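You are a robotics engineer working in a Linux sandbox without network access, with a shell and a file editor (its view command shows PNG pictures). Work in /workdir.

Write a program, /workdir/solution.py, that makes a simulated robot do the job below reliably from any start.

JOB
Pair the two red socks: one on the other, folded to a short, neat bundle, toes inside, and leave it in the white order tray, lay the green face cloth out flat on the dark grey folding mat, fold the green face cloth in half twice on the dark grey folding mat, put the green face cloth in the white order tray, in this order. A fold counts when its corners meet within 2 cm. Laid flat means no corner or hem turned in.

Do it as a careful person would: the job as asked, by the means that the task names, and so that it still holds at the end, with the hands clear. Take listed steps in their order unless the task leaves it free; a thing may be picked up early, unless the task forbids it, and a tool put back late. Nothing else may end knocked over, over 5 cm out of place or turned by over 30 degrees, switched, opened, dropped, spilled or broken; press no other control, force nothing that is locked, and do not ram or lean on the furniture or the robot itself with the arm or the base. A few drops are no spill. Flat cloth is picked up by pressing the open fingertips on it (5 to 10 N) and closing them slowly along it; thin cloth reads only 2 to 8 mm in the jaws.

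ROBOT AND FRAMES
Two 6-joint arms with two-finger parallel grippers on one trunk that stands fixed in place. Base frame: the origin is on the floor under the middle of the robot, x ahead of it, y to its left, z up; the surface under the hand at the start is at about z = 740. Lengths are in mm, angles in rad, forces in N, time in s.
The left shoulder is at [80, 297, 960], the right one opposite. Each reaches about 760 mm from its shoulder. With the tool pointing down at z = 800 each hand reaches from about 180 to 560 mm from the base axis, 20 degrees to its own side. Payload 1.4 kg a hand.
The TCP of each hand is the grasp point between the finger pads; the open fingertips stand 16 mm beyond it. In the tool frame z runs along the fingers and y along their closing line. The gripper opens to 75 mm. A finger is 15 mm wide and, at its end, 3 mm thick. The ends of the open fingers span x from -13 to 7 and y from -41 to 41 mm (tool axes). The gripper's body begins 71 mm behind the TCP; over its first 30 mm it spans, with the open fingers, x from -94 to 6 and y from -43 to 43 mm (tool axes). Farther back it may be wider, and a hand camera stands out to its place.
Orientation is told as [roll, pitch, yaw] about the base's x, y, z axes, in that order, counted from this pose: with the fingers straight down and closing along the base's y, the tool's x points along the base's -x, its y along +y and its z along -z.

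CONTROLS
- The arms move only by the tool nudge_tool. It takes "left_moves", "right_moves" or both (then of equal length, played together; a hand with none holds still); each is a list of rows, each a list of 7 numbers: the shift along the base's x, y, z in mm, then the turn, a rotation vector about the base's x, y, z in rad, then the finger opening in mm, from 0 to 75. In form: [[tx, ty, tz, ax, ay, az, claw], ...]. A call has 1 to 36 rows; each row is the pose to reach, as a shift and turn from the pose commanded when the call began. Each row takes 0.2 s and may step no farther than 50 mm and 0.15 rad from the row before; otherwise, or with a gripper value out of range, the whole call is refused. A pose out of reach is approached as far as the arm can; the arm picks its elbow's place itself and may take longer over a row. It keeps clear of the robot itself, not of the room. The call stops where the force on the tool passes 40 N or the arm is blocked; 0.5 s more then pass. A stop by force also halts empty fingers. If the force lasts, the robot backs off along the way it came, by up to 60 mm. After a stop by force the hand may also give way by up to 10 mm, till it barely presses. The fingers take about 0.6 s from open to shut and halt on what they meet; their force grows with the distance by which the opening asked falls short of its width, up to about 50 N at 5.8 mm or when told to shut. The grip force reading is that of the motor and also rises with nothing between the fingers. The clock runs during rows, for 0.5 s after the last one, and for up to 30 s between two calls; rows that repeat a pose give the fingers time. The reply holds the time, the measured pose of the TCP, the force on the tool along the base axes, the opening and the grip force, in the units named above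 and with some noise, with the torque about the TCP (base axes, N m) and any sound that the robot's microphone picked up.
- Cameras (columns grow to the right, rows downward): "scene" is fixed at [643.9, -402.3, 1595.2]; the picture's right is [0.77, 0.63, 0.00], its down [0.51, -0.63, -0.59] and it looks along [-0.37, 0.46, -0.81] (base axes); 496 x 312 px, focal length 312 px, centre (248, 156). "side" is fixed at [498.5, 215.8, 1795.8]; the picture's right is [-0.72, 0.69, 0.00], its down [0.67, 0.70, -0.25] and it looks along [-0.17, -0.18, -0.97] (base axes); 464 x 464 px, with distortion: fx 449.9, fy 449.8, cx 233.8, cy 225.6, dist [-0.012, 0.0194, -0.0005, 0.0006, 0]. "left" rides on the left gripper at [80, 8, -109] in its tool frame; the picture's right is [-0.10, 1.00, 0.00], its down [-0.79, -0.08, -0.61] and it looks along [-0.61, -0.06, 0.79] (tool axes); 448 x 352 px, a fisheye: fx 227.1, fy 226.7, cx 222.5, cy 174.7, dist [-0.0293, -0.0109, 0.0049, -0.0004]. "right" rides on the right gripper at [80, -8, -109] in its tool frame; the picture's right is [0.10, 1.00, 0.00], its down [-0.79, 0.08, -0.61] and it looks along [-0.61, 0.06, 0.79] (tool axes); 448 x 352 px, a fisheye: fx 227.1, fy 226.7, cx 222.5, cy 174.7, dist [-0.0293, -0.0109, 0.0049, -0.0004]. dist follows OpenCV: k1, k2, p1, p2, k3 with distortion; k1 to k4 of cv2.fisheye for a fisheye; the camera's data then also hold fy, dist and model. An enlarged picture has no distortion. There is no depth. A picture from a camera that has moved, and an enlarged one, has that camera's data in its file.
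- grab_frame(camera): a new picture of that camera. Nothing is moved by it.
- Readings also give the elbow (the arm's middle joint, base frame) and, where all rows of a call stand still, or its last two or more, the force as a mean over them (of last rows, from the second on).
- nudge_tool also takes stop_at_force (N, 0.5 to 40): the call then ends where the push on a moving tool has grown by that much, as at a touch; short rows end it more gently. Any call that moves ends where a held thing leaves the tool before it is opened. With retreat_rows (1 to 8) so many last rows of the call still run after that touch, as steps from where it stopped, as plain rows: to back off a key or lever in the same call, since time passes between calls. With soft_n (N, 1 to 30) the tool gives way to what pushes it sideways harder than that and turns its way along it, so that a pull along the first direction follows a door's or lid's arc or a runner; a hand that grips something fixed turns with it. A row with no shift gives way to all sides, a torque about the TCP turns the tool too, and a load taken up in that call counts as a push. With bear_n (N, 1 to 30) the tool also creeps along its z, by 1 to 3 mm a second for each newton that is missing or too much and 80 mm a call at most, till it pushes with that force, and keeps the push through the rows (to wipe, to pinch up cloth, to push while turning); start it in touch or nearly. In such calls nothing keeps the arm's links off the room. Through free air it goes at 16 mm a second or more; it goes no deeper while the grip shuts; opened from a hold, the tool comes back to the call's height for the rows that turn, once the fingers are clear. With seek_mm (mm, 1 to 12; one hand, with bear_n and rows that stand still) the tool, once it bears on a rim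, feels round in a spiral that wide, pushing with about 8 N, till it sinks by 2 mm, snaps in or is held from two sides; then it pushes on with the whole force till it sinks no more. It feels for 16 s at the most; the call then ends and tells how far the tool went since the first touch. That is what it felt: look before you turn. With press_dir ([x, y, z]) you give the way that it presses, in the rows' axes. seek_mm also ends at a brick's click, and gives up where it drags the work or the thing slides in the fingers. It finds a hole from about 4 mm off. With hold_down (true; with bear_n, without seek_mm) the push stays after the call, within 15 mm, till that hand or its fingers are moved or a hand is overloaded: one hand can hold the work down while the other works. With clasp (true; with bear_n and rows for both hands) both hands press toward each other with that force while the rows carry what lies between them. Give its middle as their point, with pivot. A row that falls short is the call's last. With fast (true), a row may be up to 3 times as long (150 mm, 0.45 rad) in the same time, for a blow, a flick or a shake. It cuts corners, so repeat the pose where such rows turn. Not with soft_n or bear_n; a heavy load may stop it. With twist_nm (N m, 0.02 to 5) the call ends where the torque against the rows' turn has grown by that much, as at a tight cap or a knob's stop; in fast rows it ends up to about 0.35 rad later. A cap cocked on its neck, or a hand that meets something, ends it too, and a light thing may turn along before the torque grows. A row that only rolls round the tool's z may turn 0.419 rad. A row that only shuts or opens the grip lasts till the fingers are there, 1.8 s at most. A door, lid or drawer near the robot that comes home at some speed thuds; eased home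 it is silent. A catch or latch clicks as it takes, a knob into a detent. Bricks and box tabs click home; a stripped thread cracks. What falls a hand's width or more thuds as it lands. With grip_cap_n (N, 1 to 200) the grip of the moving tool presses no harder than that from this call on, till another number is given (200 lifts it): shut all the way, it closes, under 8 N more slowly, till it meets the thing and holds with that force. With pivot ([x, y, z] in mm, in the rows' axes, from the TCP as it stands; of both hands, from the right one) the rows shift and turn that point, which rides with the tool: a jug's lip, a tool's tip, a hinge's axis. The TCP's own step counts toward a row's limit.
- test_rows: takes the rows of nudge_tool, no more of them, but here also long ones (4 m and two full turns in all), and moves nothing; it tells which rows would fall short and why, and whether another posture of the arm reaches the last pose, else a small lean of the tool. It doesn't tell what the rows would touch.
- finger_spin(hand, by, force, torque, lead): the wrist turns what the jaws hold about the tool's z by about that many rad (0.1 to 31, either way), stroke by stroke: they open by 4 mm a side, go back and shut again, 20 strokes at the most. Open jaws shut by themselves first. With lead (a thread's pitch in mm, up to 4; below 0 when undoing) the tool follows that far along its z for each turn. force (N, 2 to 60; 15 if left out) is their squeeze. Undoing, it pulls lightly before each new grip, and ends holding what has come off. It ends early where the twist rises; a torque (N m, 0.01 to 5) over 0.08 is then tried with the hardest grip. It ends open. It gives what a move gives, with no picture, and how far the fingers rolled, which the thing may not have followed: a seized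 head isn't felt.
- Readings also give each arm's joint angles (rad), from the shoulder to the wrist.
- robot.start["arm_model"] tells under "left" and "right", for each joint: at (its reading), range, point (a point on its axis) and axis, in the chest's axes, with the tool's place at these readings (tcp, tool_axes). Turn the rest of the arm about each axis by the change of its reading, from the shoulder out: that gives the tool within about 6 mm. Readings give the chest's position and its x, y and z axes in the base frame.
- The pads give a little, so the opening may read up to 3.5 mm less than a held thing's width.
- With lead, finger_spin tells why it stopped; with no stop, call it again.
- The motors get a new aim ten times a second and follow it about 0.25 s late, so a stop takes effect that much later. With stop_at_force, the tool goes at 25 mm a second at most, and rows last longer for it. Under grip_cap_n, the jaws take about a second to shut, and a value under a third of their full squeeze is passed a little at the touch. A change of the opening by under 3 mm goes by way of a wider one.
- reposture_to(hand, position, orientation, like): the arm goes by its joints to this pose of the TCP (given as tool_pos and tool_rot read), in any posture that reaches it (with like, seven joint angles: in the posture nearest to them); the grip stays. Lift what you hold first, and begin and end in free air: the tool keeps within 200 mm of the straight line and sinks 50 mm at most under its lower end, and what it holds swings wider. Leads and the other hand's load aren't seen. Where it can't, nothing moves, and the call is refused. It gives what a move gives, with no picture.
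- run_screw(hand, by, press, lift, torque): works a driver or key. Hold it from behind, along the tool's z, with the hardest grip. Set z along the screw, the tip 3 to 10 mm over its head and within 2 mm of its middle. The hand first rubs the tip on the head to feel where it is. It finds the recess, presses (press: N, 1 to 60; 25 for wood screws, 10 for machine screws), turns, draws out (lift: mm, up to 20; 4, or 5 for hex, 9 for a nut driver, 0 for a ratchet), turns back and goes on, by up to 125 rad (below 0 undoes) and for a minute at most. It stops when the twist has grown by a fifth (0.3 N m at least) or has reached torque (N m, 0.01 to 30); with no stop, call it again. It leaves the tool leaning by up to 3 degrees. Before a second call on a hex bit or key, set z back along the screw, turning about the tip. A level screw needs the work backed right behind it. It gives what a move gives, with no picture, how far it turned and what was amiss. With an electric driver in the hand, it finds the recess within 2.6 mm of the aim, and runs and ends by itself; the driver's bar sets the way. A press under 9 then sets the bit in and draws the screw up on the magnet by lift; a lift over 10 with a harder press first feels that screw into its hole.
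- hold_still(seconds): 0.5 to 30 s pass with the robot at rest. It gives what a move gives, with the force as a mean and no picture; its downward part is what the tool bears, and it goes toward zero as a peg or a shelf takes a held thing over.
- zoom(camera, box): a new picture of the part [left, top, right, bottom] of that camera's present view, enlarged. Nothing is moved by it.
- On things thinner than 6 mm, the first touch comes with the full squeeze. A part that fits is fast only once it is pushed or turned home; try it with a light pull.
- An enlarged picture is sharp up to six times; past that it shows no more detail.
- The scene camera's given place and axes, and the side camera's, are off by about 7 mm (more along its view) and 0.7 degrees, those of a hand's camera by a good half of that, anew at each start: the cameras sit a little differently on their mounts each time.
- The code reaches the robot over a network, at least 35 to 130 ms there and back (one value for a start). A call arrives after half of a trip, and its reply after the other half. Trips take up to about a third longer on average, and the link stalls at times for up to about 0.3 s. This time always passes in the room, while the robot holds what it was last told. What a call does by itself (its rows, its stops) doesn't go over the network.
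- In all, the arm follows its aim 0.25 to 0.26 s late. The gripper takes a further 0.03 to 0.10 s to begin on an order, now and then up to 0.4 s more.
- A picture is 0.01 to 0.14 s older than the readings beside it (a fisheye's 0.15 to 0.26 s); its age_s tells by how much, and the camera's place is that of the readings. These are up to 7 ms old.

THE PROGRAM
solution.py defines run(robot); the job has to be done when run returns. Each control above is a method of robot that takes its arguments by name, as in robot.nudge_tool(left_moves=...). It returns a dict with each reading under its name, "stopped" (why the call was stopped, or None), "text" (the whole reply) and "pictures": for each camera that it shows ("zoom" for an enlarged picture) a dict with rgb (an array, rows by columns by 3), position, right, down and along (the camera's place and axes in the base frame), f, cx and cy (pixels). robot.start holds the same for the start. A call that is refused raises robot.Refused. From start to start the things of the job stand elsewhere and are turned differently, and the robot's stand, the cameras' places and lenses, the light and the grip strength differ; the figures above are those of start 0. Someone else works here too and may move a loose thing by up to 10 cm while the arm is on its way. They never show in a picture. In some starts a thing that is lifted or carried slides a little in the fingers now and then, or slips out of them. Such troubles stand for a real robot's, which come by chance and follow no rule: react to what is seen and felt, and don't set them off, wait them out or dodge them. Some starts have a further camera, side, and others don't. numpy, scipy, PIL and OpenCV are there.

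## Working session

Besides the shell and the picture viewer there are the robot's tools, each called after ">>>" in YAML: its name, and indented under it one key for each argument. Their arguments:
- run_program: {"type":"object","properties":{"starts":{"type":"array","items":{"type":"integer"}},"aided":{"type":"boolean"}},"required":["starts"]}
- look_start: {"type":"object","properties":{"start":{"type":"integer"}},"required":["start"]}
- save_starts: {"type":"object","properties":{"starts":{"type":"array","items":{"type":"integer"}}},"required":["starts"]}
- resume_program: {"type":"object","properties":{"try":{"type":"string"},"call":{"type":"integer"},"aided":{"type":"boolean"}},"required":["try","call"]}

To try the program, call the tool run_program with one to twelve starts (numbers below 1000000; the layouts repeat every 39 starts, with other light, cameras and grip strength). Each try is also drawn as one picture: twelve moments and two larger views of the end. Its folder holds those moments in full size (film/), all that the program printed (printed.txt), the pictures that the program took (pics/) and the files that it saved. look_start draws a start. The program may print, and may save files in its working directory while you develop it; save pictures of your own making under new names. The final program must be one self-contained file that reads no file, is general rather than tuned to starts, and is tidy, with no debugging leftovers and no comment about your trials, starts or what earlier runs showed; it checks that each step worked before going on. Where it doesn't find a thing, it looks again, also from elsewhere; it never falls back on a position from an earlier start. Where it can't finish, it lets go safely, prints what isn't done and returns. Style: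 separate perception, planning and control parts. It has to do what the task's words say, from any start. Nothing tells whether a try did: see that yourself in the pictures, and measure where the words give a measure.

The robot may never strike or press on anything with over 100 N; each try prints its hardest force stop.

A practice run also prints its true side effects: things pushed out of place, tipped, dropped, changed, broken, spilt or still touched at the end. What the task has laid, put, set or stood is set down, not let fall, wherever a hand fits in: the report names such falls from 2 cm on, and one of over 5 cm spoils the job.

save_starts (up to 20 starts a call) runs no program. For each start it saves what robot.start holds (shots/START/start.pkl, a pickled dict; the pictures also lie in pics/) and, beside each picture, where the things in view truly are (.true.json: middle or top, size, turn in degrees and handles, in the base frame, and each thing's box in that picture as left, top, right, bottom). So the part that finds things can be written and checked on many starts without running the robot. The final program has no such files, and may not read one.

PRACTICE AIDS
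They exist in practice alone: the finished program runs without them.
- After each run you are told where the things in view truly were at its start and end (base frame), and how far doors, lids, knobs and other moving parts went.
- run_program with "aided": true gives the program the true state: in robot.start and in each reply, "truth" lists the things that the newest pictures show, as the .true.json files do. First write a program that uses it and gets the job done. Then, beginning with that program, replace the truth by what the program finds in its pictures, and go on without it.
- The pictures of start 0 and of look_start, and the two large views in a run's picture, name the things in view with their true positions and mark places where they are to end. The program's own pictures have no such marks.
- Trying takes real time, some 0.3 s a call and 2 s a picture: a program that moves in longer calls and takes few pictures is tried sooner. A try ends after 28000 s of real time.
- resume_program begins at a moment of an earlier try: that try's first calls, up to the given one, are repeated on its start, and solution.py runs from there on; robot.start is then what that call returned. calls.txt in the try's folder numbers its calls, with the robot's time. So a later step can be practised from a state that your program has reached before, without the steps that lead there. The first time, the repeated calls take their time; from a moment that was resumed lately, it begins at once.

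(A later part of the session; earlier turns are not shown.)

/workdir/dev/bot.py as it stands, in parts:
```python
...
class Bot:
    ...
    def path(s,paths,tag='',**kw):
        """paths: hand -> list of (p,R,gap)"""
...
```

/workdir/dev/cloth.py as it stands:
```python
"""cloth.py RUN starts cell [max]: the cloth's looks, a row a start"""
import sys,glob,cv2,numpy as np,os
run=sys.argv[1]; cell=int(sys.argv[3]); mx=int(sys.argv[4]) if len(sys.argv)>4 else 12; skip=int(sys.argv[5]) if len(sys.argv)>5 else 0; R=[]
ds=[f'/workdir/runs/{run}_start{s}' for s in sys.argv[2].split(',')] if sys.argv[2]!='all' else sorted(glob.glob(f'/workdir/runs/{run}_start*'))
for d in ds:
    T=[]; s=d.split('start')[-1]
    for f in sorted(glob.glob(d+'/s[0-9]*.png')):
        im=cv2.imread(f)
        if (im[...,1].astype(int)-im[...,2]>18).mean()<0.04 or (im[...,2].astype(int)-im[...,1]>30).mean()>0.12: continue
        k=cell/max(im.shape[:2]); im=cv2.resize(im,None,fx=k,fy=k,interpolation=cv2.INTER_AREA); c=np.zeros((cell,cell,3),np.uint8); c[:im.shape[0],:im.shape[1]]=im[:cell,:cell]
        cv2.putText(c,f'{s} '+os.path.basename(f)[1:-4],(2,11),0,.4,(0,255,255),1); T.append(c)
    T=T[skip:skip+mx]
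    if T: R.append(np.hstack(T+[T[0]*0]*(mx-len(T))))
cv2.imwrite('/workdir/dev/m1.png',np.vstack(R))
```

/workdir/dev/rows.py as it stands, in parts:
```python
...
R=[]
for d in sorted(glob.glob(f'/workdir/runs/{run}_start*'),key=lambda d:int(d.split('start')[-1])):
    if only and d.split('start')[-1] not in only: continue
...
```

>>> run_program:
  starts: [170,172,173,174,175,179,181,182,183,184,185,186]

```text
start 170: the program ran to its end; ended at 387 s after 265 calls; force stops 1, the hardest at 40 N; side effects: none; picture: runs/024_start170/film.png
truly, at the start (base frame, mm): white order tray top [400.0, 415.0, 744.0], turned 90.0 degrees; red sock middle [337.0, 130.0, 746.0]; red sock middle [487.0, 110.0, 746.0]; green face cloth middle [395.0, -160.0, 760.0]; dark grey folding mat top [400.0, 130.0, 742.0], turned 90.0 degrees; white order tray middle [400.0, 415.0, 760.0], turned -90.0 degrees; brown folding box lid flap middle [380.0, -357.0, 741.0], turned to 0.0 degrees (shut 90.0, open 0.0); brown folding box left lid wing middle [278.0, -447.0, 741.0], turned to 0.0 degrees (shut 90.0, open 0.0)
truly, at the end (base frame, mm): white order tray top [400.0, 415.0, 744.0], turned 90.0 degrees; red sock middle [487.0, 423.0, 756.0]; red sock middle [480.0, 420.0, 757.0]; green face cloth middle [338.0, 415.0, 757.0]; dark grey folding mat top [400.0, 130.0, 742.0], turned 90.0 degrees; brown folding box left lid wing middle [278.0, -447.0, 741.0], turned to 0.0 degrees (shut 90.0, open 0.0); brown folding box left back ear middle [267.0, -549.0, 741.0], turned to 0.0 degrees (shut 90.0, open 0.0); brown folding box lid middle [380.0, -450.0, 741.0], turned to 0.0 degrees (shut 90.0, open 0.0); brown folding box back wall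 middle [380.0, -548.0, 741.0], turned to -0.0 degrees (shut 90.0, open 0.0); white order tray middle [400.0, 415.0, 760.0], turned -90.0 degrees; brown folding box left side middle [267.0, -652.0, 741.0], turned to -0.0 degrees (shut 90.0, open 0.0); brown folding box lid flap middle [380.0, -357.0, 741.0], turned to 0.0 degrees (shut 90.0, open 0.0); brown folding box middle [380.0, -652.0, 741.0], turned 0.0 degrees; brown folding box right lid wing middle [482.0, -447.0, 741.0], turned to 0.0 degrees (shut 90.0, open 0.0); brown folding box right back ear middle [493.0, -549.0, 741.0], turned to 0.0 degrees (shut 90.0, open 0.0); brown folding box left front ear middle [267.0, -754.0, 741.0], turned to -0.0 degrees (shut 90.0, open 0.0)
truly, parts that move: brown folding box lid flap turns from 90 (shut) to 0 (open) degrees: 0 at the start, 0 to 0 on the way, 0 at the end; brown folding box left lid wing turns from 90 (shut) to 0 (open) degrees: 0 at the start, 0 to 0 on the way, 0 at the end; brown folding box left back ear turns from 90 (shut) to 0 (open) degrees: 0 at the start, 0 to 0 on the way, 0 at the end; brown folding box lid turns from 90 (shut) to 0 (open) degrees: 0 at the start, 0 to 0 on the way, 0 at the end; brown folding box back wall turns from 90 (shut) to 0 (open) degrees: -0 at the start, -0 to -0 on the way, -0 at the end; brown folding box left side turns from 90 (shut) to 0 (open) degrees: -0 at the start, -0 to -0 on the way, -0 at the end; brown folding box right lid wing turns from 90 (shut) to 0 (open) degrees: 0 at the start, 0 to 0 on the way, 0 at the end; brown folding box right back ear turns from 90 (shut) to 0 (open) degrees: 0 at the start, 0 to 0 on the way, 0 at the end
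387s stack toe cuff stow OK drag lay_out f1 !not where  f1 !stopped in row 3 (right  f1 !not where  f1 f2 stow OK

start 172: the program ran to its end; ended at 538 s after 340 calls; force stops 0; side effects: none; picture: runs/024_start172/film.png
truly, at the start (base frame, mm): white order tray top [450.0, 265.0, 744.0], turned 90.0 degrees; red sock middle [387.0, -20.0, 746.0]; red sock middle [537.0, -40.0, 746.0]; green face cloth middle [476.0, -313.0, 759.0]; dark grey folding mat top [450.0, -20.0, 742.0], turned 90.0 degrees; white order tray middle [450.0, 265.0, 760.0], turned -90.0 degrees
truly, at the end (base frame, mm): white order tray top [450.0, 265.0, 744.0], turned 90.0 degrees; red sock middle [530.0, 270.0, 758.0]; red sock middle [531.0, 270.0, 757.0]; green face cloth middle [460.0, -21.0, 755.0]; dark grey folding mat top [450.0, -20.0, 742.0], turned 90.0 degrees; brown folding box left lid wing middle [328.0, -597.0, 741.0], turned to 0.0 degrees (shut 90.0, open 0.0); brown folding box lid flap middle [430.0, -507.0, 741.0], turned to 0.0 degrees (shut 90.0, open 0.0); brown folding box lid middle [430.0, -600.0, 741.0], turned to 0.0 degrees (shut 90.0, open 0.0); brown folding box left back ear middle [317.0, -699.0, 741.0], turned to 0.0 degrees (shut 90.0, open 0.0); brown folding box back wall middle [430.0, -698.0, 741.0], turned to -0.0 degrees (shut 90.0, open 0.0); brown folding box right lid wing middle [532.0, -597.0, 741.0], turned to 0.0 degrees (shut 90.0, open 0.0); blue t-shirt middle [504.0, 670.0, 742.0]; white order tray middle [450.0, 265.0, 760.0], turned -90.0 degrees; brown folding box left side middle [317.0, -802.0, 741.0], turned to -0.0 degrees (shut 90.0, open 0.0); brown folding box middle [430.0,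 -802.0, 741.0], turned 0.0 degrees; brown folding box right back ear middle [543.0, -699.0, 741.0], turned to 0.0 degrees (shut 90.0, open 0.0)
truly, parts that move: brown folding box left lid wing turns from 90 (shut) to 0 (open) degrees: 0 at the start, 0 to 0 on the way, 0 at the end; brown folding box lid flap turns from 90 (shut) to 0 (open) degrees: 0 at the start, 0 to 0 on the way, 0 at the end; brown folding box lid turns from 90 (shut) to 0 (open) degrees: 0 at the start, 0 to 0 on the way, 0 at the end; brown folding box left back ear turns from 90 (shut) to 0 (open) degrees: 0 at the start, 0 to 0 on the way, 0 at the end; brown folding box back wall turns from 90 (shut) to 0 (open) degrees: -0 at the start, -0 to -0 on the way, -0 at the end; brown folding box right lid wing turns from 90 (shut) to 0 (open) degrees: 0 at the start, 0 to 0 on the way, 0 at the end; brown folding box left side turns from 90 (shut) to 0 (open) degrees: -0 at the start, -0 to -0 on the way, -0 at the end; brown folding box right back ear turns from 90 (shut) to 0 (open) degrees: 0 at the start, 0 to 0 on the way, 0 at the end
538s stack toe cuff stow OK drag lay_out f1 f2 stow !not in the stow spread spread spread spread !not where  spread spread FAIL(gave up)

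start 173: the program ran to its end; ended at 616 s after 380 calls; force stops 0; side effects: none; picture: runs/024_start173/film.png
truly, at the start (base frame, mm): white order tray top [500.0, 315.0, 744.0], turned 90.0 degrees; red sock middle [437.0, 30.0, 746.0]; red sock middle [587.0, 10.0, 746.0]; green face cloth middle [572.0, -250.0, 760.0]; dark grey folding mat top [500.0, 30.0, 742.0], turned 90.0 degrees; white order tray middle [500.0, 315.0, 760.0], turned -90.0 degrees; brown folding box lid flap middle [480.0, -457.0, 741.0], turned to 0.0 degrees (shut 90.0, open 0.0)
truly, at the end (base frame, mm): white order tray top [500.0, 315.0, 744.0], turned 90.0 degrees; red sock middle [602.0, 332.0, 759.0]; red sock middle [599.0, 333.0, 757.0]; green face cloth middle [440.0, 27.0, 745.0]; dark grey folding mat top [500.0, 30.0, 742.0], turned 90.0 degrees; brown folding box left lid wing middle [378.0, -547.0, 741.0], turned to 0.0 degrees (shut 90.0, open 0.0); brown folding box left back ear middle [367.0, -649.0, 741.0], turned to 0.0 degrees (shut 90.0, open 0.0); brown folding box lid flap middle [480.0, -457.0, 741.0], turned to 0.0 degrees (shut 90.0, open 0.0); brown folding box lid middle [480.0, -550.0, 741.0], turned to 0.0 degrees (shut 90.0, open 0.0); brown folding box back wall middle [480.0, -648.0, 741.0], turned to -0.0 degrees (shut 90.0, open 0.0); brown folding box left side middle [367.0, -752.0, 741.0], turned to -0.0 degrees (shut 90.0, open 0.0); white order tray middle [500.0, 315.0, 760.0], turned -90.0 degrees; brown folding box right lid wing middle [582.0, -547.0, 741.0], turned to 0.0 degrees (shut 90.0, open 0.0); brown folding box middle [480.0, -752.0, 741.0], turned 0.0 degrees; blue t-shirt middle [554.0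, 720.0, 742.0]; brown folding box right back ear middle [593.0, -649.0, 741.0], turned to 0.0 degrees (shut 90.0, open 0.0)
truly, parts that move: brown folding box lid flap turns from 90 (shut) to 0 (open) degrees: 0 at the start, 0 to 0 on the way, 0 at the end; brown folding box left lid wing turns from 90 (shut) to 0 (open) degrees: 0 at the start, 0 to 0 on the way, 0 at the end; brown folding box left back ear turns from 90 (shut) to 0 (open) degrees: 0 at the start, 0 to 0 on the way, 0 at the end; brown folding box lid turns from 90 (shut) to 0 (open) degrees: 0 at the start, 0 to 0 on the way, 0 at the end; brown folding box back wall turns from 90 (shut) to 0 (open) degrees: -0 at the start, -0 to -0 on the way, -0 at the end; brown folding box left side turns from 90 (shut) to 0 (open) degrees: -0 at the start, -0 to -0 on the way, -0 at the end; brown folding box right lid wing turns from 90 (shut) to 0 (open) degrees: 0 at the start, 0 to 0 on the way, 0 at the end; brown folding box right back ear turns from 90 (shut) to 0 (open) degrees: 0 at the start, 0 to 0 on the way, 0 at the end
616s stack toe cuff stow OK drag lay_out lay_out f1 f2 stow spread lay_out !not where  lay_out lay_out lay_out lay_out FAIL(gave up)

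start 174: the program ran to its end; ended at 524 s after 334 calls; force stops 1, the hardest at 40 N; side effects: none; picture: runs/024_start174/film.png
truly, at the start (base frame, mm): white order tray top [500.0, 315.0, 744.0], turned 90.0 degrees; red sock middle [437.0, 30.0, 746.0]; red sock middle [587.0, 10.0, 746.0]; green face cloth middle [494.0, -242.0, 759.0]; dark grey folding mat top [500.0, 30.0, 742.0], turned 90.0 degrees; brown folding box lid flap middle [480.0, -457.0, 741.0], turned to 0.0 degrees (shut 90.0, open 0.0); brown folding box left lid wing middle [378.0, -547.0, 741.0], turned to 0.0 degrees (shut 90.0, open 0.0); white order tray middle [500.0, 315.0, 760.0], turned -90.0 degrees; brown folding box lid middle [480.0, -550.0, 741.0], turned to 0.0 degrees (shut 90.0, open 0.0)
truly, at the end (base frame, mm): white order tray top [500.0, 315.0, 744.0], turned 90.0 degrees; red sock middle [586.0, 329.0, 762.0]; red sock middle [584.0, 327.0, 760.0]; green face cloth middle [500.0, -5.0, 759.0]; dark grey folding mat top [500.0, 30.0, 742.0], turned 90.0 degrees; brown folding box left lid wing middle [378.0, -547.0, 741.0], turned to 0.0 degrees (shut 90.0, open 0.0); brown folding box left back ear middle [367.0, -649.0, 741.0], turned to 0.0 degrees (shut 90.0, open 0.0); brown folding box lid flap middle [480.0, -457.0, 741.0], turned to 0.0 degrees (shut 90.0, open 0.0); brown folding box lid middle [480.0, -550.0, 741.0], turned to 0.0 degrees (shut 90.0, open 0.0); brown folding box back wall middle [480.0, -648.0, 741.0], turned to -0.0 degrees (shut 90.0, open 0.0); brown folding box left side middle [367.0, -752.0, 741.0], turned to -0.0 degrees (shut 90.0, open 0.0); white order tray middle [500.0, 315.0, 760.0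], turned -90.0 degrees; brown folding box right lid wing middle [582.0, -547.0, 741.0], turned to 0.0 degrees (shut 90.0, open 0.0); brown folding box middle [480.0, -752.0, 741.0], turned 0.0 degrees; blue t-shirt middle [554.0, 720.0, 742.0]; brown folding box right back ear middle [593.0, -649.0, 741.0], turned to 0.0 degrees (shut 90.0, open 0.0)
truly, parts that move: brown folding box lid flap turns from 90 (shut) to 0 (open) degrees: 0 at the start, 0 to 0 on the way, 0 at the end; brown folding box left lid wing turns from 90 (shut) to 0 (open) degrees: 0 at the start, 0 to 0 on the way, 0 at the end; brown folding box lid turns from 90 (shut) to 0 (open) degrees: 0 at the start, 0 to 0 on the way, 0 at the end; brown folding box left back ear turns from 90 (shut) to 0 (open) degrees: 0 at the start, 0 to 0 on the way, 0 at the end; brown folding box back wall turns from 90 (shut) to 0 (open) degrees: -0 at the start, -0 to -0 on the way, -0 at the end; brown folding box left side turns from 90 (shut) to 0 (open) degrees: -0 at the start, -0 to -0 on the way, -0 at the end; brown folding box right lid wing turns from 90 (shut) to 0 (open) degrees: 0 at the start, 0 to 0 on the way, 0 at the end; brown folding box right back ear turns from 90 (shut) to 0 (open) degrees: 0 at the start, 0 to 0 on the way, 0 at the end
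524s stack toe cuff stow OK drag !left hand out of reach,  drag !not in the drag !not in the drag !left hand out of reach,  drag !stopped in row 3 (left h drag lay_out spread lay_out !stopped in row 7 (left h lay_out spread spread FAIL(gave up)

start 175: the program ran to its end; ended at 528 s after 337 calls; force stops 0; side effects: none; picture: runs/024_start175/film.png
truly, at the start (base frame, mm): white order tray top [500.0, 315.0, 744.0], turned 90.0 degrees; red sock middle [437.0, 30.0, 746.0]; red sock middle [587.0, 10.0, 746.0]; green face cloth middle [514.0, -258.0, 756.0]; dark grey folding mat top [500.0, 30.0, 742.0], turned 90.0 degrees; white order tray middle [500.0, 315.0, 760.0], turned -90.0 degrees; brown folding box lid flap middle [480.0, -457.0, 741.0], turned to 0.0 degrees (shut 90.0, open 0.0)
truly, at the end (base frame, mm): white order tray top [500.0, 315.0, 744.0], turned 90.0 degrees; red sock middle [592.0, 319.0, 758.0]; red sock middle [588.0, 318.0, 757.0]; green face cloth middle [376.0, 41.0, 749.0]; dark grey folding mat top [500.0, 30.0, 742.0], turned 90.0 degrees; brown folding box left lid wing middle [378.0, -547.0, 741.0], turned to 0.0 degrees (shut 90.0, open 0.0); brown folding box left back ear middle [367.0, -649.0, 741.0], turned to 0.0 degrees (shut 90.0, open 0.0); brown folding box lid flap middle [480.0, -457.0, 741.0], turned to 0.0 degrees (shut 90.0, open 0.0); brown folding box lid middle [480.0, -550.0, 741.0], turned to 0.0 degrees (shut 90.0, open 0.0); brown folding box back wall middle [480.0, -648.0, 741.0], turned to -0.0 degrees (shut 90.0, open 0.0); brown folding box left side middle [367.0, -752.0, 741.0], turned to -0.0 degrees (shut 90.0, open 0.0); white order tray middle [500.0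, 315.0, 760.0], turned -90.0 degrees; brown folding box right lid wing middle [582.0, -547.0, 741.0], turned to 0.0 degrees (shut 90.0, open 0.0); brown folding box middle [480.0, -752.0, 741.0], turned 0.0 degrees; blue t-shirt middle [554.0, 720.0, 742.0]; brown folding box right back ear middle [593.0, -649.0, 741.0], turned to 0.0 degrees (shut 90.0, open 0.0)
truly, parts that move: brown folding box lid flap turns from 90 (shut) to 0 (open) degrees: 0 at the start, 0 to 0 on the way, 0 at the end; brown folding box left lid wing turns from 90 (shut) to 0 (open) degrees: 0 at the start, 0 to 0 on the way, 0 at the end; brown folding box left back ear turns from 90 (shut) to 0 (open) degrees: 0 at the start, 0 to 0 on the way, 0 at the end; brown folding box lid turns from 90 (shut) to 0 (open) degrees: 0 at the start, 0 to 0 on the way, 0 at the end; brown folding box back wall turns from 90 (shut) to 0 (open) degrees: -0 at the start, -0 to -0 on the way, -0 at the end; brown folding box left side turns from 90 (shut) to 0 (open) degrees: -0 at the start, -0 to -0 on the way, -0 at the end; brown folding box right lid wing turns from 90 (shut) to 0 (open) degrees: 0 at the start, 0 to 0 on the way, 0 at the end; brown folding box right back ear turns from 90 (shut) to 0 (open) degrees: 0 at the start, 0 to 0 on the way, 0 at the end
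528s stack toe cuff stow OK drag lay_out lay_out f1 f2 stow spread spread !not where  spread spread !not where  spread lay_out FAIL(gave up)

start 179: the program ran to its end; ended at 321 s after 218 calls; force stops 0; side effects: none; picture: runs/024_start179/film.png
truly, at the start (base frame, mm): white order tray top [450.0, 315.0, 744.0], turned 90.0 degrees; red sock middle [387.0, 30.0, 746.0]; red sock middle [573.0, 18.0, 746.0]; green face cloth middle [410.0, -244.0, 759.0]; dark grey folding mat top [450.0, 30.0, 742.0], turned 90.0 degrees; white order tray middle [450.0, 315.0, 760.0], turned -90.0 degrees
truly, at the end (base frame, mm): white order tray top [450.0, 315.0, 744.0], turned 90.0 degrees; red sock middle [535.0, 319.0, 758.0]; red sock middle [533.0, 317.0, 757.0]; green face cloth middle [388.0, 298.0, 761.0]; dark grey folding mat top [450.0, 30.0, 742.0], turned 90.0 degrees; brown folding box left lid wing middle [328.0, -547.0, 741.0], turned to 0.0 degrees (shut 90.0, open 0.0); brown folding box left back ear middle [317.0, -649.0, 741.0], turned to 0.0 degrees (shut 90.0, open 0.0); brown folding box lid flap middle [430.0, -457.0, 741.0], turned to 0.0 degrees (shut 90.0, open 0.0); brown folding box lid middle [430.0, -550.0, 741.0], turned to 0.0 degrees (shut 90.0, open 0.0); brown folding box back wall middle [430.0, -648.0, 741.0], turned to -0.0 degrees (shut 90.0, open 0.0); white order tray middle [450.0, 315.0, 760.0], turned -90.0 degrees; brown folding box left side middle [317.0, -752.0, 741.0], turned to -0.0 degrees (shut 90.0, open 0.0); brown folding box right lid wing middle [532.0, -547.0, 741.0], turned to 0.0 degrees (shut 90.0, open 0.0); brown folding box middle [430.0, -752.0, 741.0], turned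 0.0 degrees; blue t-shirt middle [504.0, 720.0, 742.0]; brown folding box right back ear middle [543.0, -649.0, 741.0], turned to 0.0 degrees (shut 90.0, open 0.0)
truly, parts that move: brown folding box left lid wing turns from 90 (shut) to 0 (open) degrees: 0 at the start, 0 to 0 on the way, 0 at the end; brown folding box left back ear turns from 90 (shut) to 0 (open) degrees: 0 at the start, 0 to 0 on the way, 0 at the end; brown folding box lid flap turns from 90 (shut) to 0 (open) degrees: 0 at the start, 0 to 0 on the way, 0 at the end; brown folding box lid turns from 90 (shut) to 0 (open) degrees: 0 at the start, 0 to 0 on the way, 0 at the end; brown folding box back wall turns from 90 (shut) to 0 (open) degrees: -0 at the start, -0 to -0 on the way, -0 at the end; brown folding box left side turns from 90 (shut) to 0 (open) degrees: -0 at the start, -0 to -0 on the way, -0 at the end; brown folding box right lid wing turns from 90 (shut) to 0 (open) degrees: 0 at the start, 0 to 0 on the way, 0 at the end; brown folding box right back ear turns from 90 (shut) to 0 (open) degrees: 0 at the start, 0 to 0 on the way, 0 at the end
321s stack toe cuff stow OK drag lay_out f1 f2 stow OK

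start 181: the program ran to its end; ended at 532 s after 337 calls; force stops 0; side effects: none; picture: runs/024_start181/film.png
truly, at the start (base frame, mm): white order tray top [450.0, 415.0, 744.0], turned 90.0 degrees; red sock middle [387.0, 130.0, 746.0]; red sock middle [537.0, 110.0, 746.0]; green face cloth middle [462.0, -152.0, 757.0]; dark grey folding mat top [450.0, 130.0, 742.0], turned 90.0 degrees; white order tray middle [450.0, 415.0, 760.0], turned -90.0 degrees; brown folding box lid flap middle [430.0, -357.0, 741.0], turned to 0.0 degrees (shut 90.0, open 0.0)
truly, at the end (base frame, mm): white order tray top [450.0, 415.0, 744.0], turned 90.0 degrees; red sock middle [538.0, 421.0, 757.0]; red sock middle [544.0, 419.0, 757.0]; green face cloth middle [451.0, 139.0, 758.0]; dark grey folding mat top [450.0, 130.0, 742.0], turned 90.0 degrees; brown folding box left back ear middle [317.0, -549.0, 741.0], turned to 0.0 degrees (shut 90.0, open 0.0); brown folding box left lid wing middle [328.0, -447.0, 741.0], turned to 0.0 degrees (shut 90.0, open 0.0); brown folding box left side middle [317.0, -652.0, 741.0], turned to -0.0 degrees (shut 90.0, open 0.0); brown folding box back wall middle [430.0, -548.0, 741.0], turned to -0.0 degrees (shut 90.0, open 0.0); brown folding box lid middle [430.0, -450.0, 741.0], turned to 0.0 degrees (shut 90.0, open 0.0); white order tray middle [450.0, 415.0, 760.0], turned -90.0 degrees; brown folding box lid flap middle [430.0, -357.0, 741.0], turned to 0.0 degrees (shut 90.0, open 0.0); brown folding box middle [430.0, -652.0, 741.0], turned 0.0 degrees; brown folding box left front ear middle [317.0, -754.0, 741.0], turned to -0.0 degrees (shut 90.0, open 0.0); brown folding box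 right lid wing middle [532.0, -447.0, 741.0], turned to 0.0 degrees (shut 90.0, open 0.0); brown folding box right back ear middle [543.0, -549.0, 741.0], turned to 0.0 degrees (shut 90.0, open 0.0)
truly, parts that move: brown folding box lid flap turns from 90 (shut) to 0 (open) degrees: 0 at the start, 0 to 0 on the way, 0 at the end; brown folding box left back ear turns from 90 (shut) to 0 (open) degrees: 0 at the start, 0 to 0 on the way, 0 at the end; brown folding box left lid wing turns from 90 (shut) to 0 (open) degrees: 0 at the start, 0 to 0 on the way, 0 at the end; brown folding box left side turns from 90 (shut) to 0 (open) degrees: -0 at the start, -0 to -0 on the way, -0 at the end; brown folding box lid turns from 90 (shut) to 0 (open) degrees: 0 at the start, 0 to 0 on the way, 0 at the end; brown folding box back wall turns from 90 (shut) to 0 (open) degrees: -0 at the start, -0 to -0 on the way, -0 at the end; brown folding box left front ear turns from 90 (shut) to 0 (open) degrees: -0 at the start, -0 to -0 on the way, -0 at the end; brown folding box right lid wing turns from 90 (shut) to 0 (open) degrees: 0 at the start, 0 to 0 on the way, 0 at the end
532s stack toe cuff stow OK drag lay_out lay_out f1 f2 stow spread lay_out !not where  spread lay_out !not where  spread spread FAIL(gave up)

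start 182: the program ran to its end; ended at 523 s after 360 calls; force stops 0; side effects: none; picture: runs/024_start182/film.png
truly, at the start (base frame, mm): white order tray top [450.0, 365.0, 744.0], turned 90.0 degrees; red sock middle [387.0, 80.0, 746.0]; red sock middle [537.0, 60.0, 746.0]; green face cloth middle [436.0, -192.0, 760.0]; dark grey folding mat top [450.0, 80.0, 742.0], turned 90.0 degrees; white order tray middle [450.0, 365.0, 760.0], turned -90.0 degrees; brown folding box lid flap middle [430.0, -407.0, 741.0], turned to 0.0 degrees (shut 90.0, open 0.0)
truly, at the end (base frame, mm): white order tray top [450.0, 365.0, 744.0], turned 90.0 degrees; red sock middle [498.0, 352.0, 759.0]; red sock middle [533.0, 341.0, 767.0]; green face cloth middle [468.0, 43.0, 763.0]; dark grey folding mat top [450.0, 80.0, 742.0], turned 90.0 degrees; brown folding box left lid wing middle [328.0, -497.0, 741.0], turned to 0.0 degrees (shut 90.0, open 0.0); brown folding box left back ear middle [317.0, -599.0, 741.0], turned to 0.0 degrees (shut 90.0, open 0.0); brown folding box lid middle [430.0, -500.0, 741.0], turned to 0.0 degrees (shut 90.0, open 0.0); brown folding box lid flap middle [430.0, -407.0, 741.0], turned to 0.0 degrees (shut 90.0, open 0.0); brown folding box back wall middle [430.0, -598.0, 741.0], turned to -0.0 degrees (shut 90.0, open 0.0); brown folding box left side middle [317.0, -702.0, 741.0], turned to -0.0 degrees (shut 90.0, open 0.0); white order tray middle [450.0, 365.0, 760.0], turned -90.0 degrees; brown folding box middle [430.0, -702.0, 741.0], turned 0.0 degrees; brown folding box right lid wing middle [532.0, -497.0, 741.0], turned to 0.0 degrees (shut 90.0, open 0.0); brown folding box right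 back ear middle [543.0, -599.0, 741.0], turned to 0.0 degrees (shut 90.0, open 0.0); brown folding box left front ear middle [317.0, -804.0, 741.0], turned to -0.0 degrees (shut 90.0, open 0.0)
truly, parts that move: brown folding box lid flap turns from 90 (shut) to 0 (open) degrees: 0 at the start, 0 to 0 on the way, 0 at the end; brown folding box left lid wing turns from 90 (shut) to 0 (open) degrees: 0 at the start, 0 to 0 on the way, 0 at the end; brown folding box left back ear turns from 90 (shut) to 0 (open) degrees: 0 at the start, 0 to 0 on the way, 0 at the end; brown folding box lid turns from 90 (shut) to 0 (open) degrees: 0 at the start, 0 to 0 on the way, 0 at the end; brown folding box back wall turns from 90 (shut) to 0 (open) degrees: -0 at the start, -0 to -0 on the way, -0 at the end; brown folding box left side turns from 90 (shut) to 0 (open) degrees: -0 at the start, -0 to -0 on the way, -0 at the end; brown folding box right lid wing turns from 90 (shut) to 0 (open) degrees: 0 at the start, 0 to 0 on the way, 0 at the end; brown folding box right back ear turns from 90 (shut) to 0 (open) degrees: 0 at the start, 0 to 0 on the way, 0 at the end
523s stack toe cuff stow !not in the stow cuff OK drag !stopped in row 4 (left h drag lay_out !not where  lay_out f1 !not where  f1 !not in the !left hand out of reach,  f1 f2 stow !not in the stow spread !left hand out of reach,  FAIL(gave up)

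start 183: the program ran to its end; ended at 565 s after 364 calls; force stops 0; side effects: none; picture: runs/024_start183/film.png
truly, at the start (base frame, mm): white order tray top [450.0, 365.0, 744.0], turned 90.0 degrees; red sock middle [387.0, 80.0, 746.0]; red sock middle [575.0, 64.0, 746.0]; green face cloth middle [426.0, -214.0, 757.0]; dark grey folding mat top [450.0, 80.0, 742.0], turned 90.0 degrees; white order tray middle [450.0, 365.0, 760.0], turned -90.0 degrees; brown folding box lid flap middle [430.0, -407.0, 741.0], turned to 0.0 degrees (shut 90.0, open 0.0); brown folding box left lid wing middle [328.0, -497.0, 741.0], turned to 0.0 degrees (shut 90.0, open 0.0)
truly, at the end (base frame, mm): white order tray top [452.0, 373.0, 744.0], turned 91.0 degrees; red sock middle [557.0, 377.0, 754.0]; red sock middle [554.0, 379.0, 762.0]; green face cloth middle [471.0, 99.0, 758.0]; dark grey folding mat top [450.0, 80.0, 742.0], turned 90.0 degrees; brown folding box left lid wing middle [328.0, -497.0, 741.0], turned to 0.0 degrees (shut 90.0, open 0.0); brown folding box left back ear middle [317.0, -599.0, 741.0], turned to 0.0 degrees (shut 90.0, open 0.0); brown folding box lid middle [430.0, -500.0, 741.0], turned to 0.0 degrees (shut 90.0, open 0.0); brown folding box lid flap middle [430.0, -407.0, 741.0], turned to 0.0 degrees (shut 90.0, open 0.0); brown folding box back wall middle [430.0, -598.0, 741.0], turned to -0.0 degrees (shut 90.0, open 0.0); brown folding box left side middle [317.0, -702.0, 741.0], turned to -0.0 degrees (shut 90.0, open 0.0); white order tray middle [452.0, 373.0, 760.0], turned -89.0 degrees; brown folding box middle [430.0, -702.0, 741.0], turned 0.0 degrees; brown folding box right lid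 wing middle [532.0, -497.0, 741.0], turned to 0.0 degrees (shut 90.0, open 0.0); brown folding box right back ear middle [543.0, -599.0, 741.0], turned to 0.0 degrees (shut 90.0, open 0.0); brown folding box left front ear middle [317.0, -804.0, 741.0], turned to -0.0 degrees (shut 90.0, open 0.0)
truly, parts that move: brown folding box lid flap turns from 90 (shut) to 0 (open) degrees: 0 at the start, 0 to 0 on the way, 0 at the end; brown folding box left lid wing turns from 90 (shut) to 0 (open) degrees: 0 at the start, 0 to 0 on the way, 0 at the end; brown folding box left back ear turns from 90 (shut) to 0 (open) degrees: 0 at the start, 0 to 0 on the way, 0 at the end; brown folding box lid turns from 90 (shut) to 0 (open) degrees: 0 at the start, 0 to 0 on the way, 0 at the end; brown folding box back wall turns from 90 (shut) to 0 (open) degrees: -0 at the start, -0 to -0 on the way, -0 at the end; brown folding box left side turns from 90 (shut) to 0 (open) degrees: -0 at the start, -0 to -0 on the way, -0 at the end; brown folding box right lid wing turns from 90 (shut) to 0 (open) degrees: 0 at the start, 0 to 0 on the way, 0 at the end; brown folding box right back ear turns from 90 (shut) to 0 (open) degrees: 0 at the start, 0 to 0 on the way, 0 at the end
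565s stack toe cuff stow OK drag lay_out f1 f2 stow spread lay_out f1 f2 spread spread spread FAIL(gave up)

start 184: the program ran to its end; ended at 518 s after 336 calls; force stops 0; side effects: none; picture: runs/024_start184/film.png
truly, at the start (base frame, mm): white order tray top [500.0, 315.0, 744.0], turned 90.0 degrees; red sock middle [437.0, 30.0, 746.0]; red sock middle [587.0, 10.0, 746.0]; green face cloth middle [506.0, -238.0, 759.0]; dark grey folding mat top [500.0, 30.0, 742.0], turned 90.0 degrees; white order tray middle [500.0, 315.0, 760.0], turned -90.0 degrees
truly, at the end (base frame, mm): white order tray top [500.0, 315.0, 744.0], turned 90.0 degrees; red sock middle [602.0, 328.0, 759.0]; red sock middle [599.0, 327.0, 758.0]; green face cloth middle [488.0, 13.0, 752.0]; dark grey folding mat top [500.0, 30.0, 742.0], turned 90.0 degrees; brown folding box left lid wing middle [378.0, -547.0, 741.0], turned to 0.0 degrees (shut 90.0, open 0.0); brown folding box left back ear middle [367.0, -649.0, 741.0], turned to 0.0 degrees (shut 90.0, open 0.0); brown folding box lid middle [480.0, -550.0, 741.0], turned to 0.0 degrees (shut 90.0, open 0.0); brown folding box lid flap middle [480.0, -457.0, 741.0], turned to 0.0 degrees (shut 90.0, open 0.0); brown folding box left side middle [367.0, -752.0, 741.0], turned to -0.0 degrees (shut 90.0, open 0.0); brown folding box back wall middle [480.0, -648.0, 741.0], turned to -0.0 degrees (shut 90.0, open 0.0); white order tray middle [500.0, 315.0, 760.0], turned -90.0 degrees; brown folding box middle [480.0, -752.0, 741.0], turned 0.0 degrees; brown folding box right lid wing middle [582.0, -547.0, 741.0], turned to 0.0 degrees (shut 90.0, open 0.0); brown folding box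 left front ear middle [367.0, -854.0, 741.0], turned to -0.0 degrees (shut 90.0, open 0.0); blue t-shirt middle [554.0, 720.0, 742.0]
truly, parts that move: brown folding box left lid wing turns from 90 (shut) to 0 (open) degrees: 0 at the start, 0 to 0 on the way, 0 at the end; brown folding box left back ear turns from 90 (shut) to 0 (open) degrees: 0 at the start, 0 to 0 on the way, 0 at the end; brown folding box lid flap turns from 90 (shut) to 0 (open) degrees: 0 at the start, 0 to 0 on the way, 0 at the end; brown folding box lid turns from 90 (shut) to 0 (open) degrees: 0 at the start, 0 to 0 on the way, 0 at the end; brown folding box back wall turns from 90 (shut) to 0 (open) degrees: -0 at the start, -0 to -0 on the way, -0 at the end; brown folding box left side turns from 90 (shut) to 0 (open) degrees: -0 at the start, -0 to -0 on the way, -0 at the end; brown folding box right lid wing turns from 90 (shut) to 0 (open) degrees: 0 at the start, 0 to 0 on the way, 0 at the end; brown folding box right back ear turns from 90 (shut) to 0 (open) degrees: 0 at the start, 0 to 0 on the way, 0 at the end
518s stack toe cuff stow OK drag !not where  drag lay_out lay_out f1 f2 stow spread spread spread lay_out !not where  lay_out !left hand out of reach,  FAIL(gave up)

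start 185: the program ran to its end; ended at 517 s after 334 calls; force stops 0; side effects: none; picture: runs/024_start185/film.png
truly, at the start (base frame, mm): white order tray top [500.0, 215.0, 744.0], turned 90.0 degrees; red sock middle [437.0, -70.0, 746.0]; red sock middle [587.0, -90.0, 746.0]; green face cloth middle [489.0, -350.0, 759.0]; dark grey folding mat top [500.0, -70.0, 742.0], turned 90.0 degrees; white order tray middle [500.0, 215.0, 760.0], turned -90.0 degrees; brown folding box lid flap middle [480.0, -557.0, 741.0], turned to 0.0 degrees (shut 90.0, open 0.0)
truly, at the end (base frame, mm): white order tray top [500.0, 215.0, 744.0], turned 90.0 degrees; red sock middle [573.0, 233.0, 757.0]; red sock middle [571.0, 233.0, 757.0]; green face cloth middle [470.0, -78.0, 745.0]; dark grey folding mat top [500.0, -70.0, 742.0], turned 90.0 degrees; brown folding box left lid wing middle [378.0, -647.0, 741.0], turned to 0.0 degrees (shut 90.0, open 0.0); brown folding box lid flap middle [480.0, -557.0, 741.0], turned to 0.0 degrees (shut 90.0, open 0.0); brown folding box lid middle [480.0, -650.0, 741.0], turned to 0.0 degrees (shut 90.0, open 0.0); brown folding box left back ear middle [367.0, -749.0, 741.0], turned to 0.0 degrees (shut 90.0, open 0.0); blue t-shirt middle [554.0, 620.0, 742.0]; brown folding box back wall middle [480.0, -748.0, 741.0], turned to -0.0 degrees (shut 90.0, open 0.0); brown folding box right lid wing middle [582.0, -647.0, 741.0], turned to 0.0 degrees (shut 90.0, open 0.0); brown folding box left side middle [367.0, -852.0, 741.0], turned to -0.0 degrees (shut 90.0, open 0.0); white order tray middle [500.0, 215.0, 760.0], turned -90.0 degrees
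truly, parts that move: brown folding box lid flap turns from 90 (shut) to 0 (open) degrees: 0 at the start, 0 to 0 on the way, 0 at the end; brown folding box left lid wing turns from 90 (shut) to 0 (open) degrees: 0 at the start, 0 to 0 on the way, 0 at the end; brown folding box lid turns from 90 (shut) to 0 (open) degrees: 0 at the start, 0 to 0 on the way, 0 at the end; brown folding box left back ear turns from 90 (shut) to 0 (open) degrees: 0 at the start, 0 to 0 on the way, 0 at the end; brown folding box back wall turns from 90 (shut) to 0 (open) degrees: -0 at the start, -0 to -0 on the way, -0 at the end; brown folding box right lid wing turns from 90 (shut) to 0 (open) degrees: 0 at the start, 0 to 0 on the way, 0 at the end; brown folding box left side turns from 90 (shut) to 0 (open) degrees: -0 at the start, -0 to -0 on the way, -0 at the end
516s stack !not where  stack toe cuff stow OK drag lay_out !not where  lay_out f1 !not where  f1 !not in the f1 !not where  f1 !not in the lay_out f1 !not where  f1 !not in the f1 !not where  f1 !stopped in row 3 (left h FAIL(gave up)

start 186: the program ran to its end; ended at 377 s after 259 calls; force stops 0; side effects: none; picture: runs/024_start186/film.png
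truly, at the start (base frame, mm): white order tray top [400.0, 265.0, 744.0], turned 90.0 degrees; red sock middle [337.0, -20.0, 746.0]; red sock middle [523.0, -26.0, 746.0]; green face cloth middle [388.0, -292.0, 759.0]; dark grey folding mat top [400.0, -20.0, 742.0], turned 90.0 degrees; white order tray middle [400.0, 265.0, 760.0], turned -90.0 degrees; brown folding box lid flap middle [380.0, -507.0, 741.0], turned to 0.0 degrees (shut 90.0, open 0.0)
truly, at the end (base frame, mm): white order tray top [400.0, 265.0, 744.0], turned 90.0 degrees; red sock middle [483.0, 269.0, 758.0]; red sock middle [478.0, 264.0, 756.0]; green face cloth middle [334.0, 281.0, 757.0]; dark grey folding mat top [400.0, -20.0, 742.0], turned 90.0 degrees; brown folding box left lid wing middle [278.0, -597.0, 741.0], turned to 0.0 degrees (shut 90.0, open 0.0); brown folding box lid flap middle [380.0, -507.0, 741.0], turned to 0.0 degrees (shut 90.0, open 0.0); brown folding box lid middle [380.0, -600.0, 741.0], turned to 0.0 degrees (shut 90.0, open 0.0); brown folding box left back ear middle [267.0, -699.0, 741.0], turned to 0.0 degrees (shut 90.0, open 0.0); brown folding box back wall middle [380.0, -698.0, 741.0], turned to -0.0 degrees (shut 90.0, open 0.0); brown folding box right lid wing middle [482.0, -597.0, 741.0], turned to 0.0 degrees (shut 90.0, open 0.0); blue t-shirt middle [454.0, 670.0, 742.0]; white order tray middle [400.0, 265.0, 760.0], turned -90.0 degrees; brown folding box left side middle [267.0, -802.0, 741.0], turned to -0.0 degrees (shut 90.0, open 0.0); brown folding box right back ear middle [493.0, -699.0, 741.0], turned to 0.0 degrees (shut 90.0, open 0.0); brown folding box middle [380.0, -802.0, 741.0], turned 0.0 degrees
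truly, parts that move: brown folding box lid flap turns from 90 (shut) to 0 (open) degrees: 0 at the start, 0 to 0 on the way, 0 at the end; brown folding box left lid wing turns from 90 (shut) to 0 (open) degrees: 0 at the start, 0 to 0 on the way, 0 at the end; brown folding box lid turns from 90 (shut) to 0 (open) degrees: 0 at the start, 0 to 0 on the way, 0 at the end; brown folding box left back ear turns from 90 (shut) to 0 (open) degrees: 0 at the start, 0 to 0 on the way, 0 at the end; brown folding box back wall turns from 90 (shut) to 0 (open) degrees: -0 at the start, -0 to -0 on the way, -0 at the end; brown folding box right lid wing turns from 90 (shut) to 0 (open) degrees: 0 at the start, 0 to 0 on the way, 0 at the end; brown folding box left side turns from 90 (shut) to 0 (open) degrees: -0 at the start, -0 to -0 on the way, -0 at the end; brown folding box right back ear turns from 90 (shut) to 0 (open) degrees: 0 at the start, 0 to 0 on the way, 0 at the end
376s stack toe cuff stow OK drag !not where  drag lay_out lay_out f1 f2 stow OK
```

```bash
cd /workdir; python dev/cloth.py 024 170,172,173,175,179,181 170 11
```

```text
(no output)
```

View /workdir/dev/m1.png

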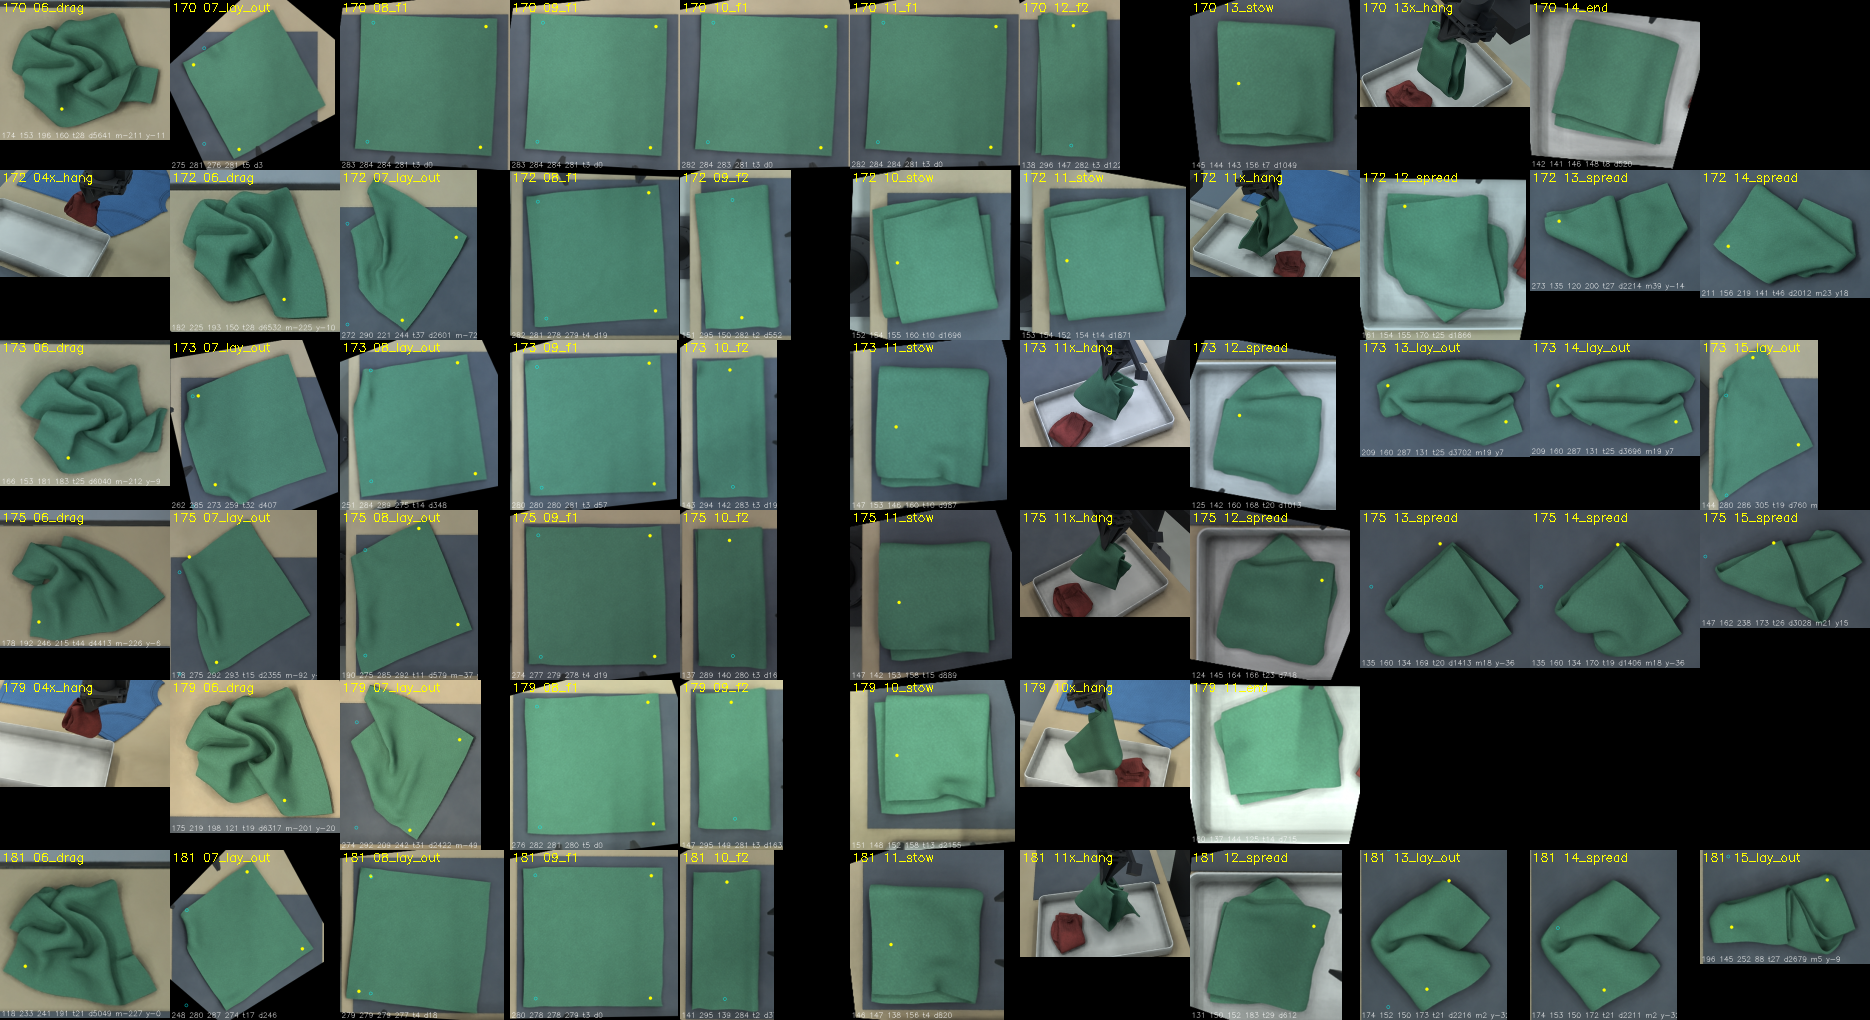

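```bash
cd /workdir; cat > dev/pk.py <<'E'
"""pk.py RUN cell: packet before, hanging, after; a row pair per start"""
import sys,glob,cv2,numpy as np,os,re
run=sys.argv[1]; cell=int(sys.argv[2]); per=int(sys.argv[3]) if len(sys.argv)>3 else 2; R=[]; red=len(sys.argv)>4
def cellim(f,s):
    im=cv2.imread(f); k=cell/max(im.shape[:2]); im=cv2.resize(im,None,fx=k,fy=k,interpolation=cv2.INTER_AREA if k<1 else cv2.INTER_CUBIC); c=np.zeros((cell,cell,3),np.uint8); c[:im.shape[0],:im.shape[1]]=im[:cell,:cell]
    cv2.putText(c,f'{s} '+os.path.basename(f)[1:-4],(2,11),0,.4,(0,255,255),1); return c
for d in sorted(glob.glob(f'/workdir/runs/{run}_start*')):
    s=d.split('start')[-1]
    for f in sorted(glob.glob(d+'/s*x_hang.png')):
        k=int(os.path.basename(f)[1:3]); a=glob.glob(d+f'/s{k:02d}_*.png'); b=glob.glob(d+f'/s{k+1:02d}_*.png')
        if not a or not b: continue
        im=cv2.imread(a[0]).astype(int)
        if ((im[...,1]-im[...,2]>18).mean()<0.1)!=red: continue
        R.append(np.hstack([cellim(x,s) for x in (a[0],f,b[0])]))
while len(R)%per: R.append(R[0]*0)
cv2.imwrite('/workdir/dev/m1.png',np.vstack([np.hstack(R[i:i+per]) for i in range(0,len(R),per)]))
E
python dev/pk.py 024 300 2
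```

```text
(no output)
```

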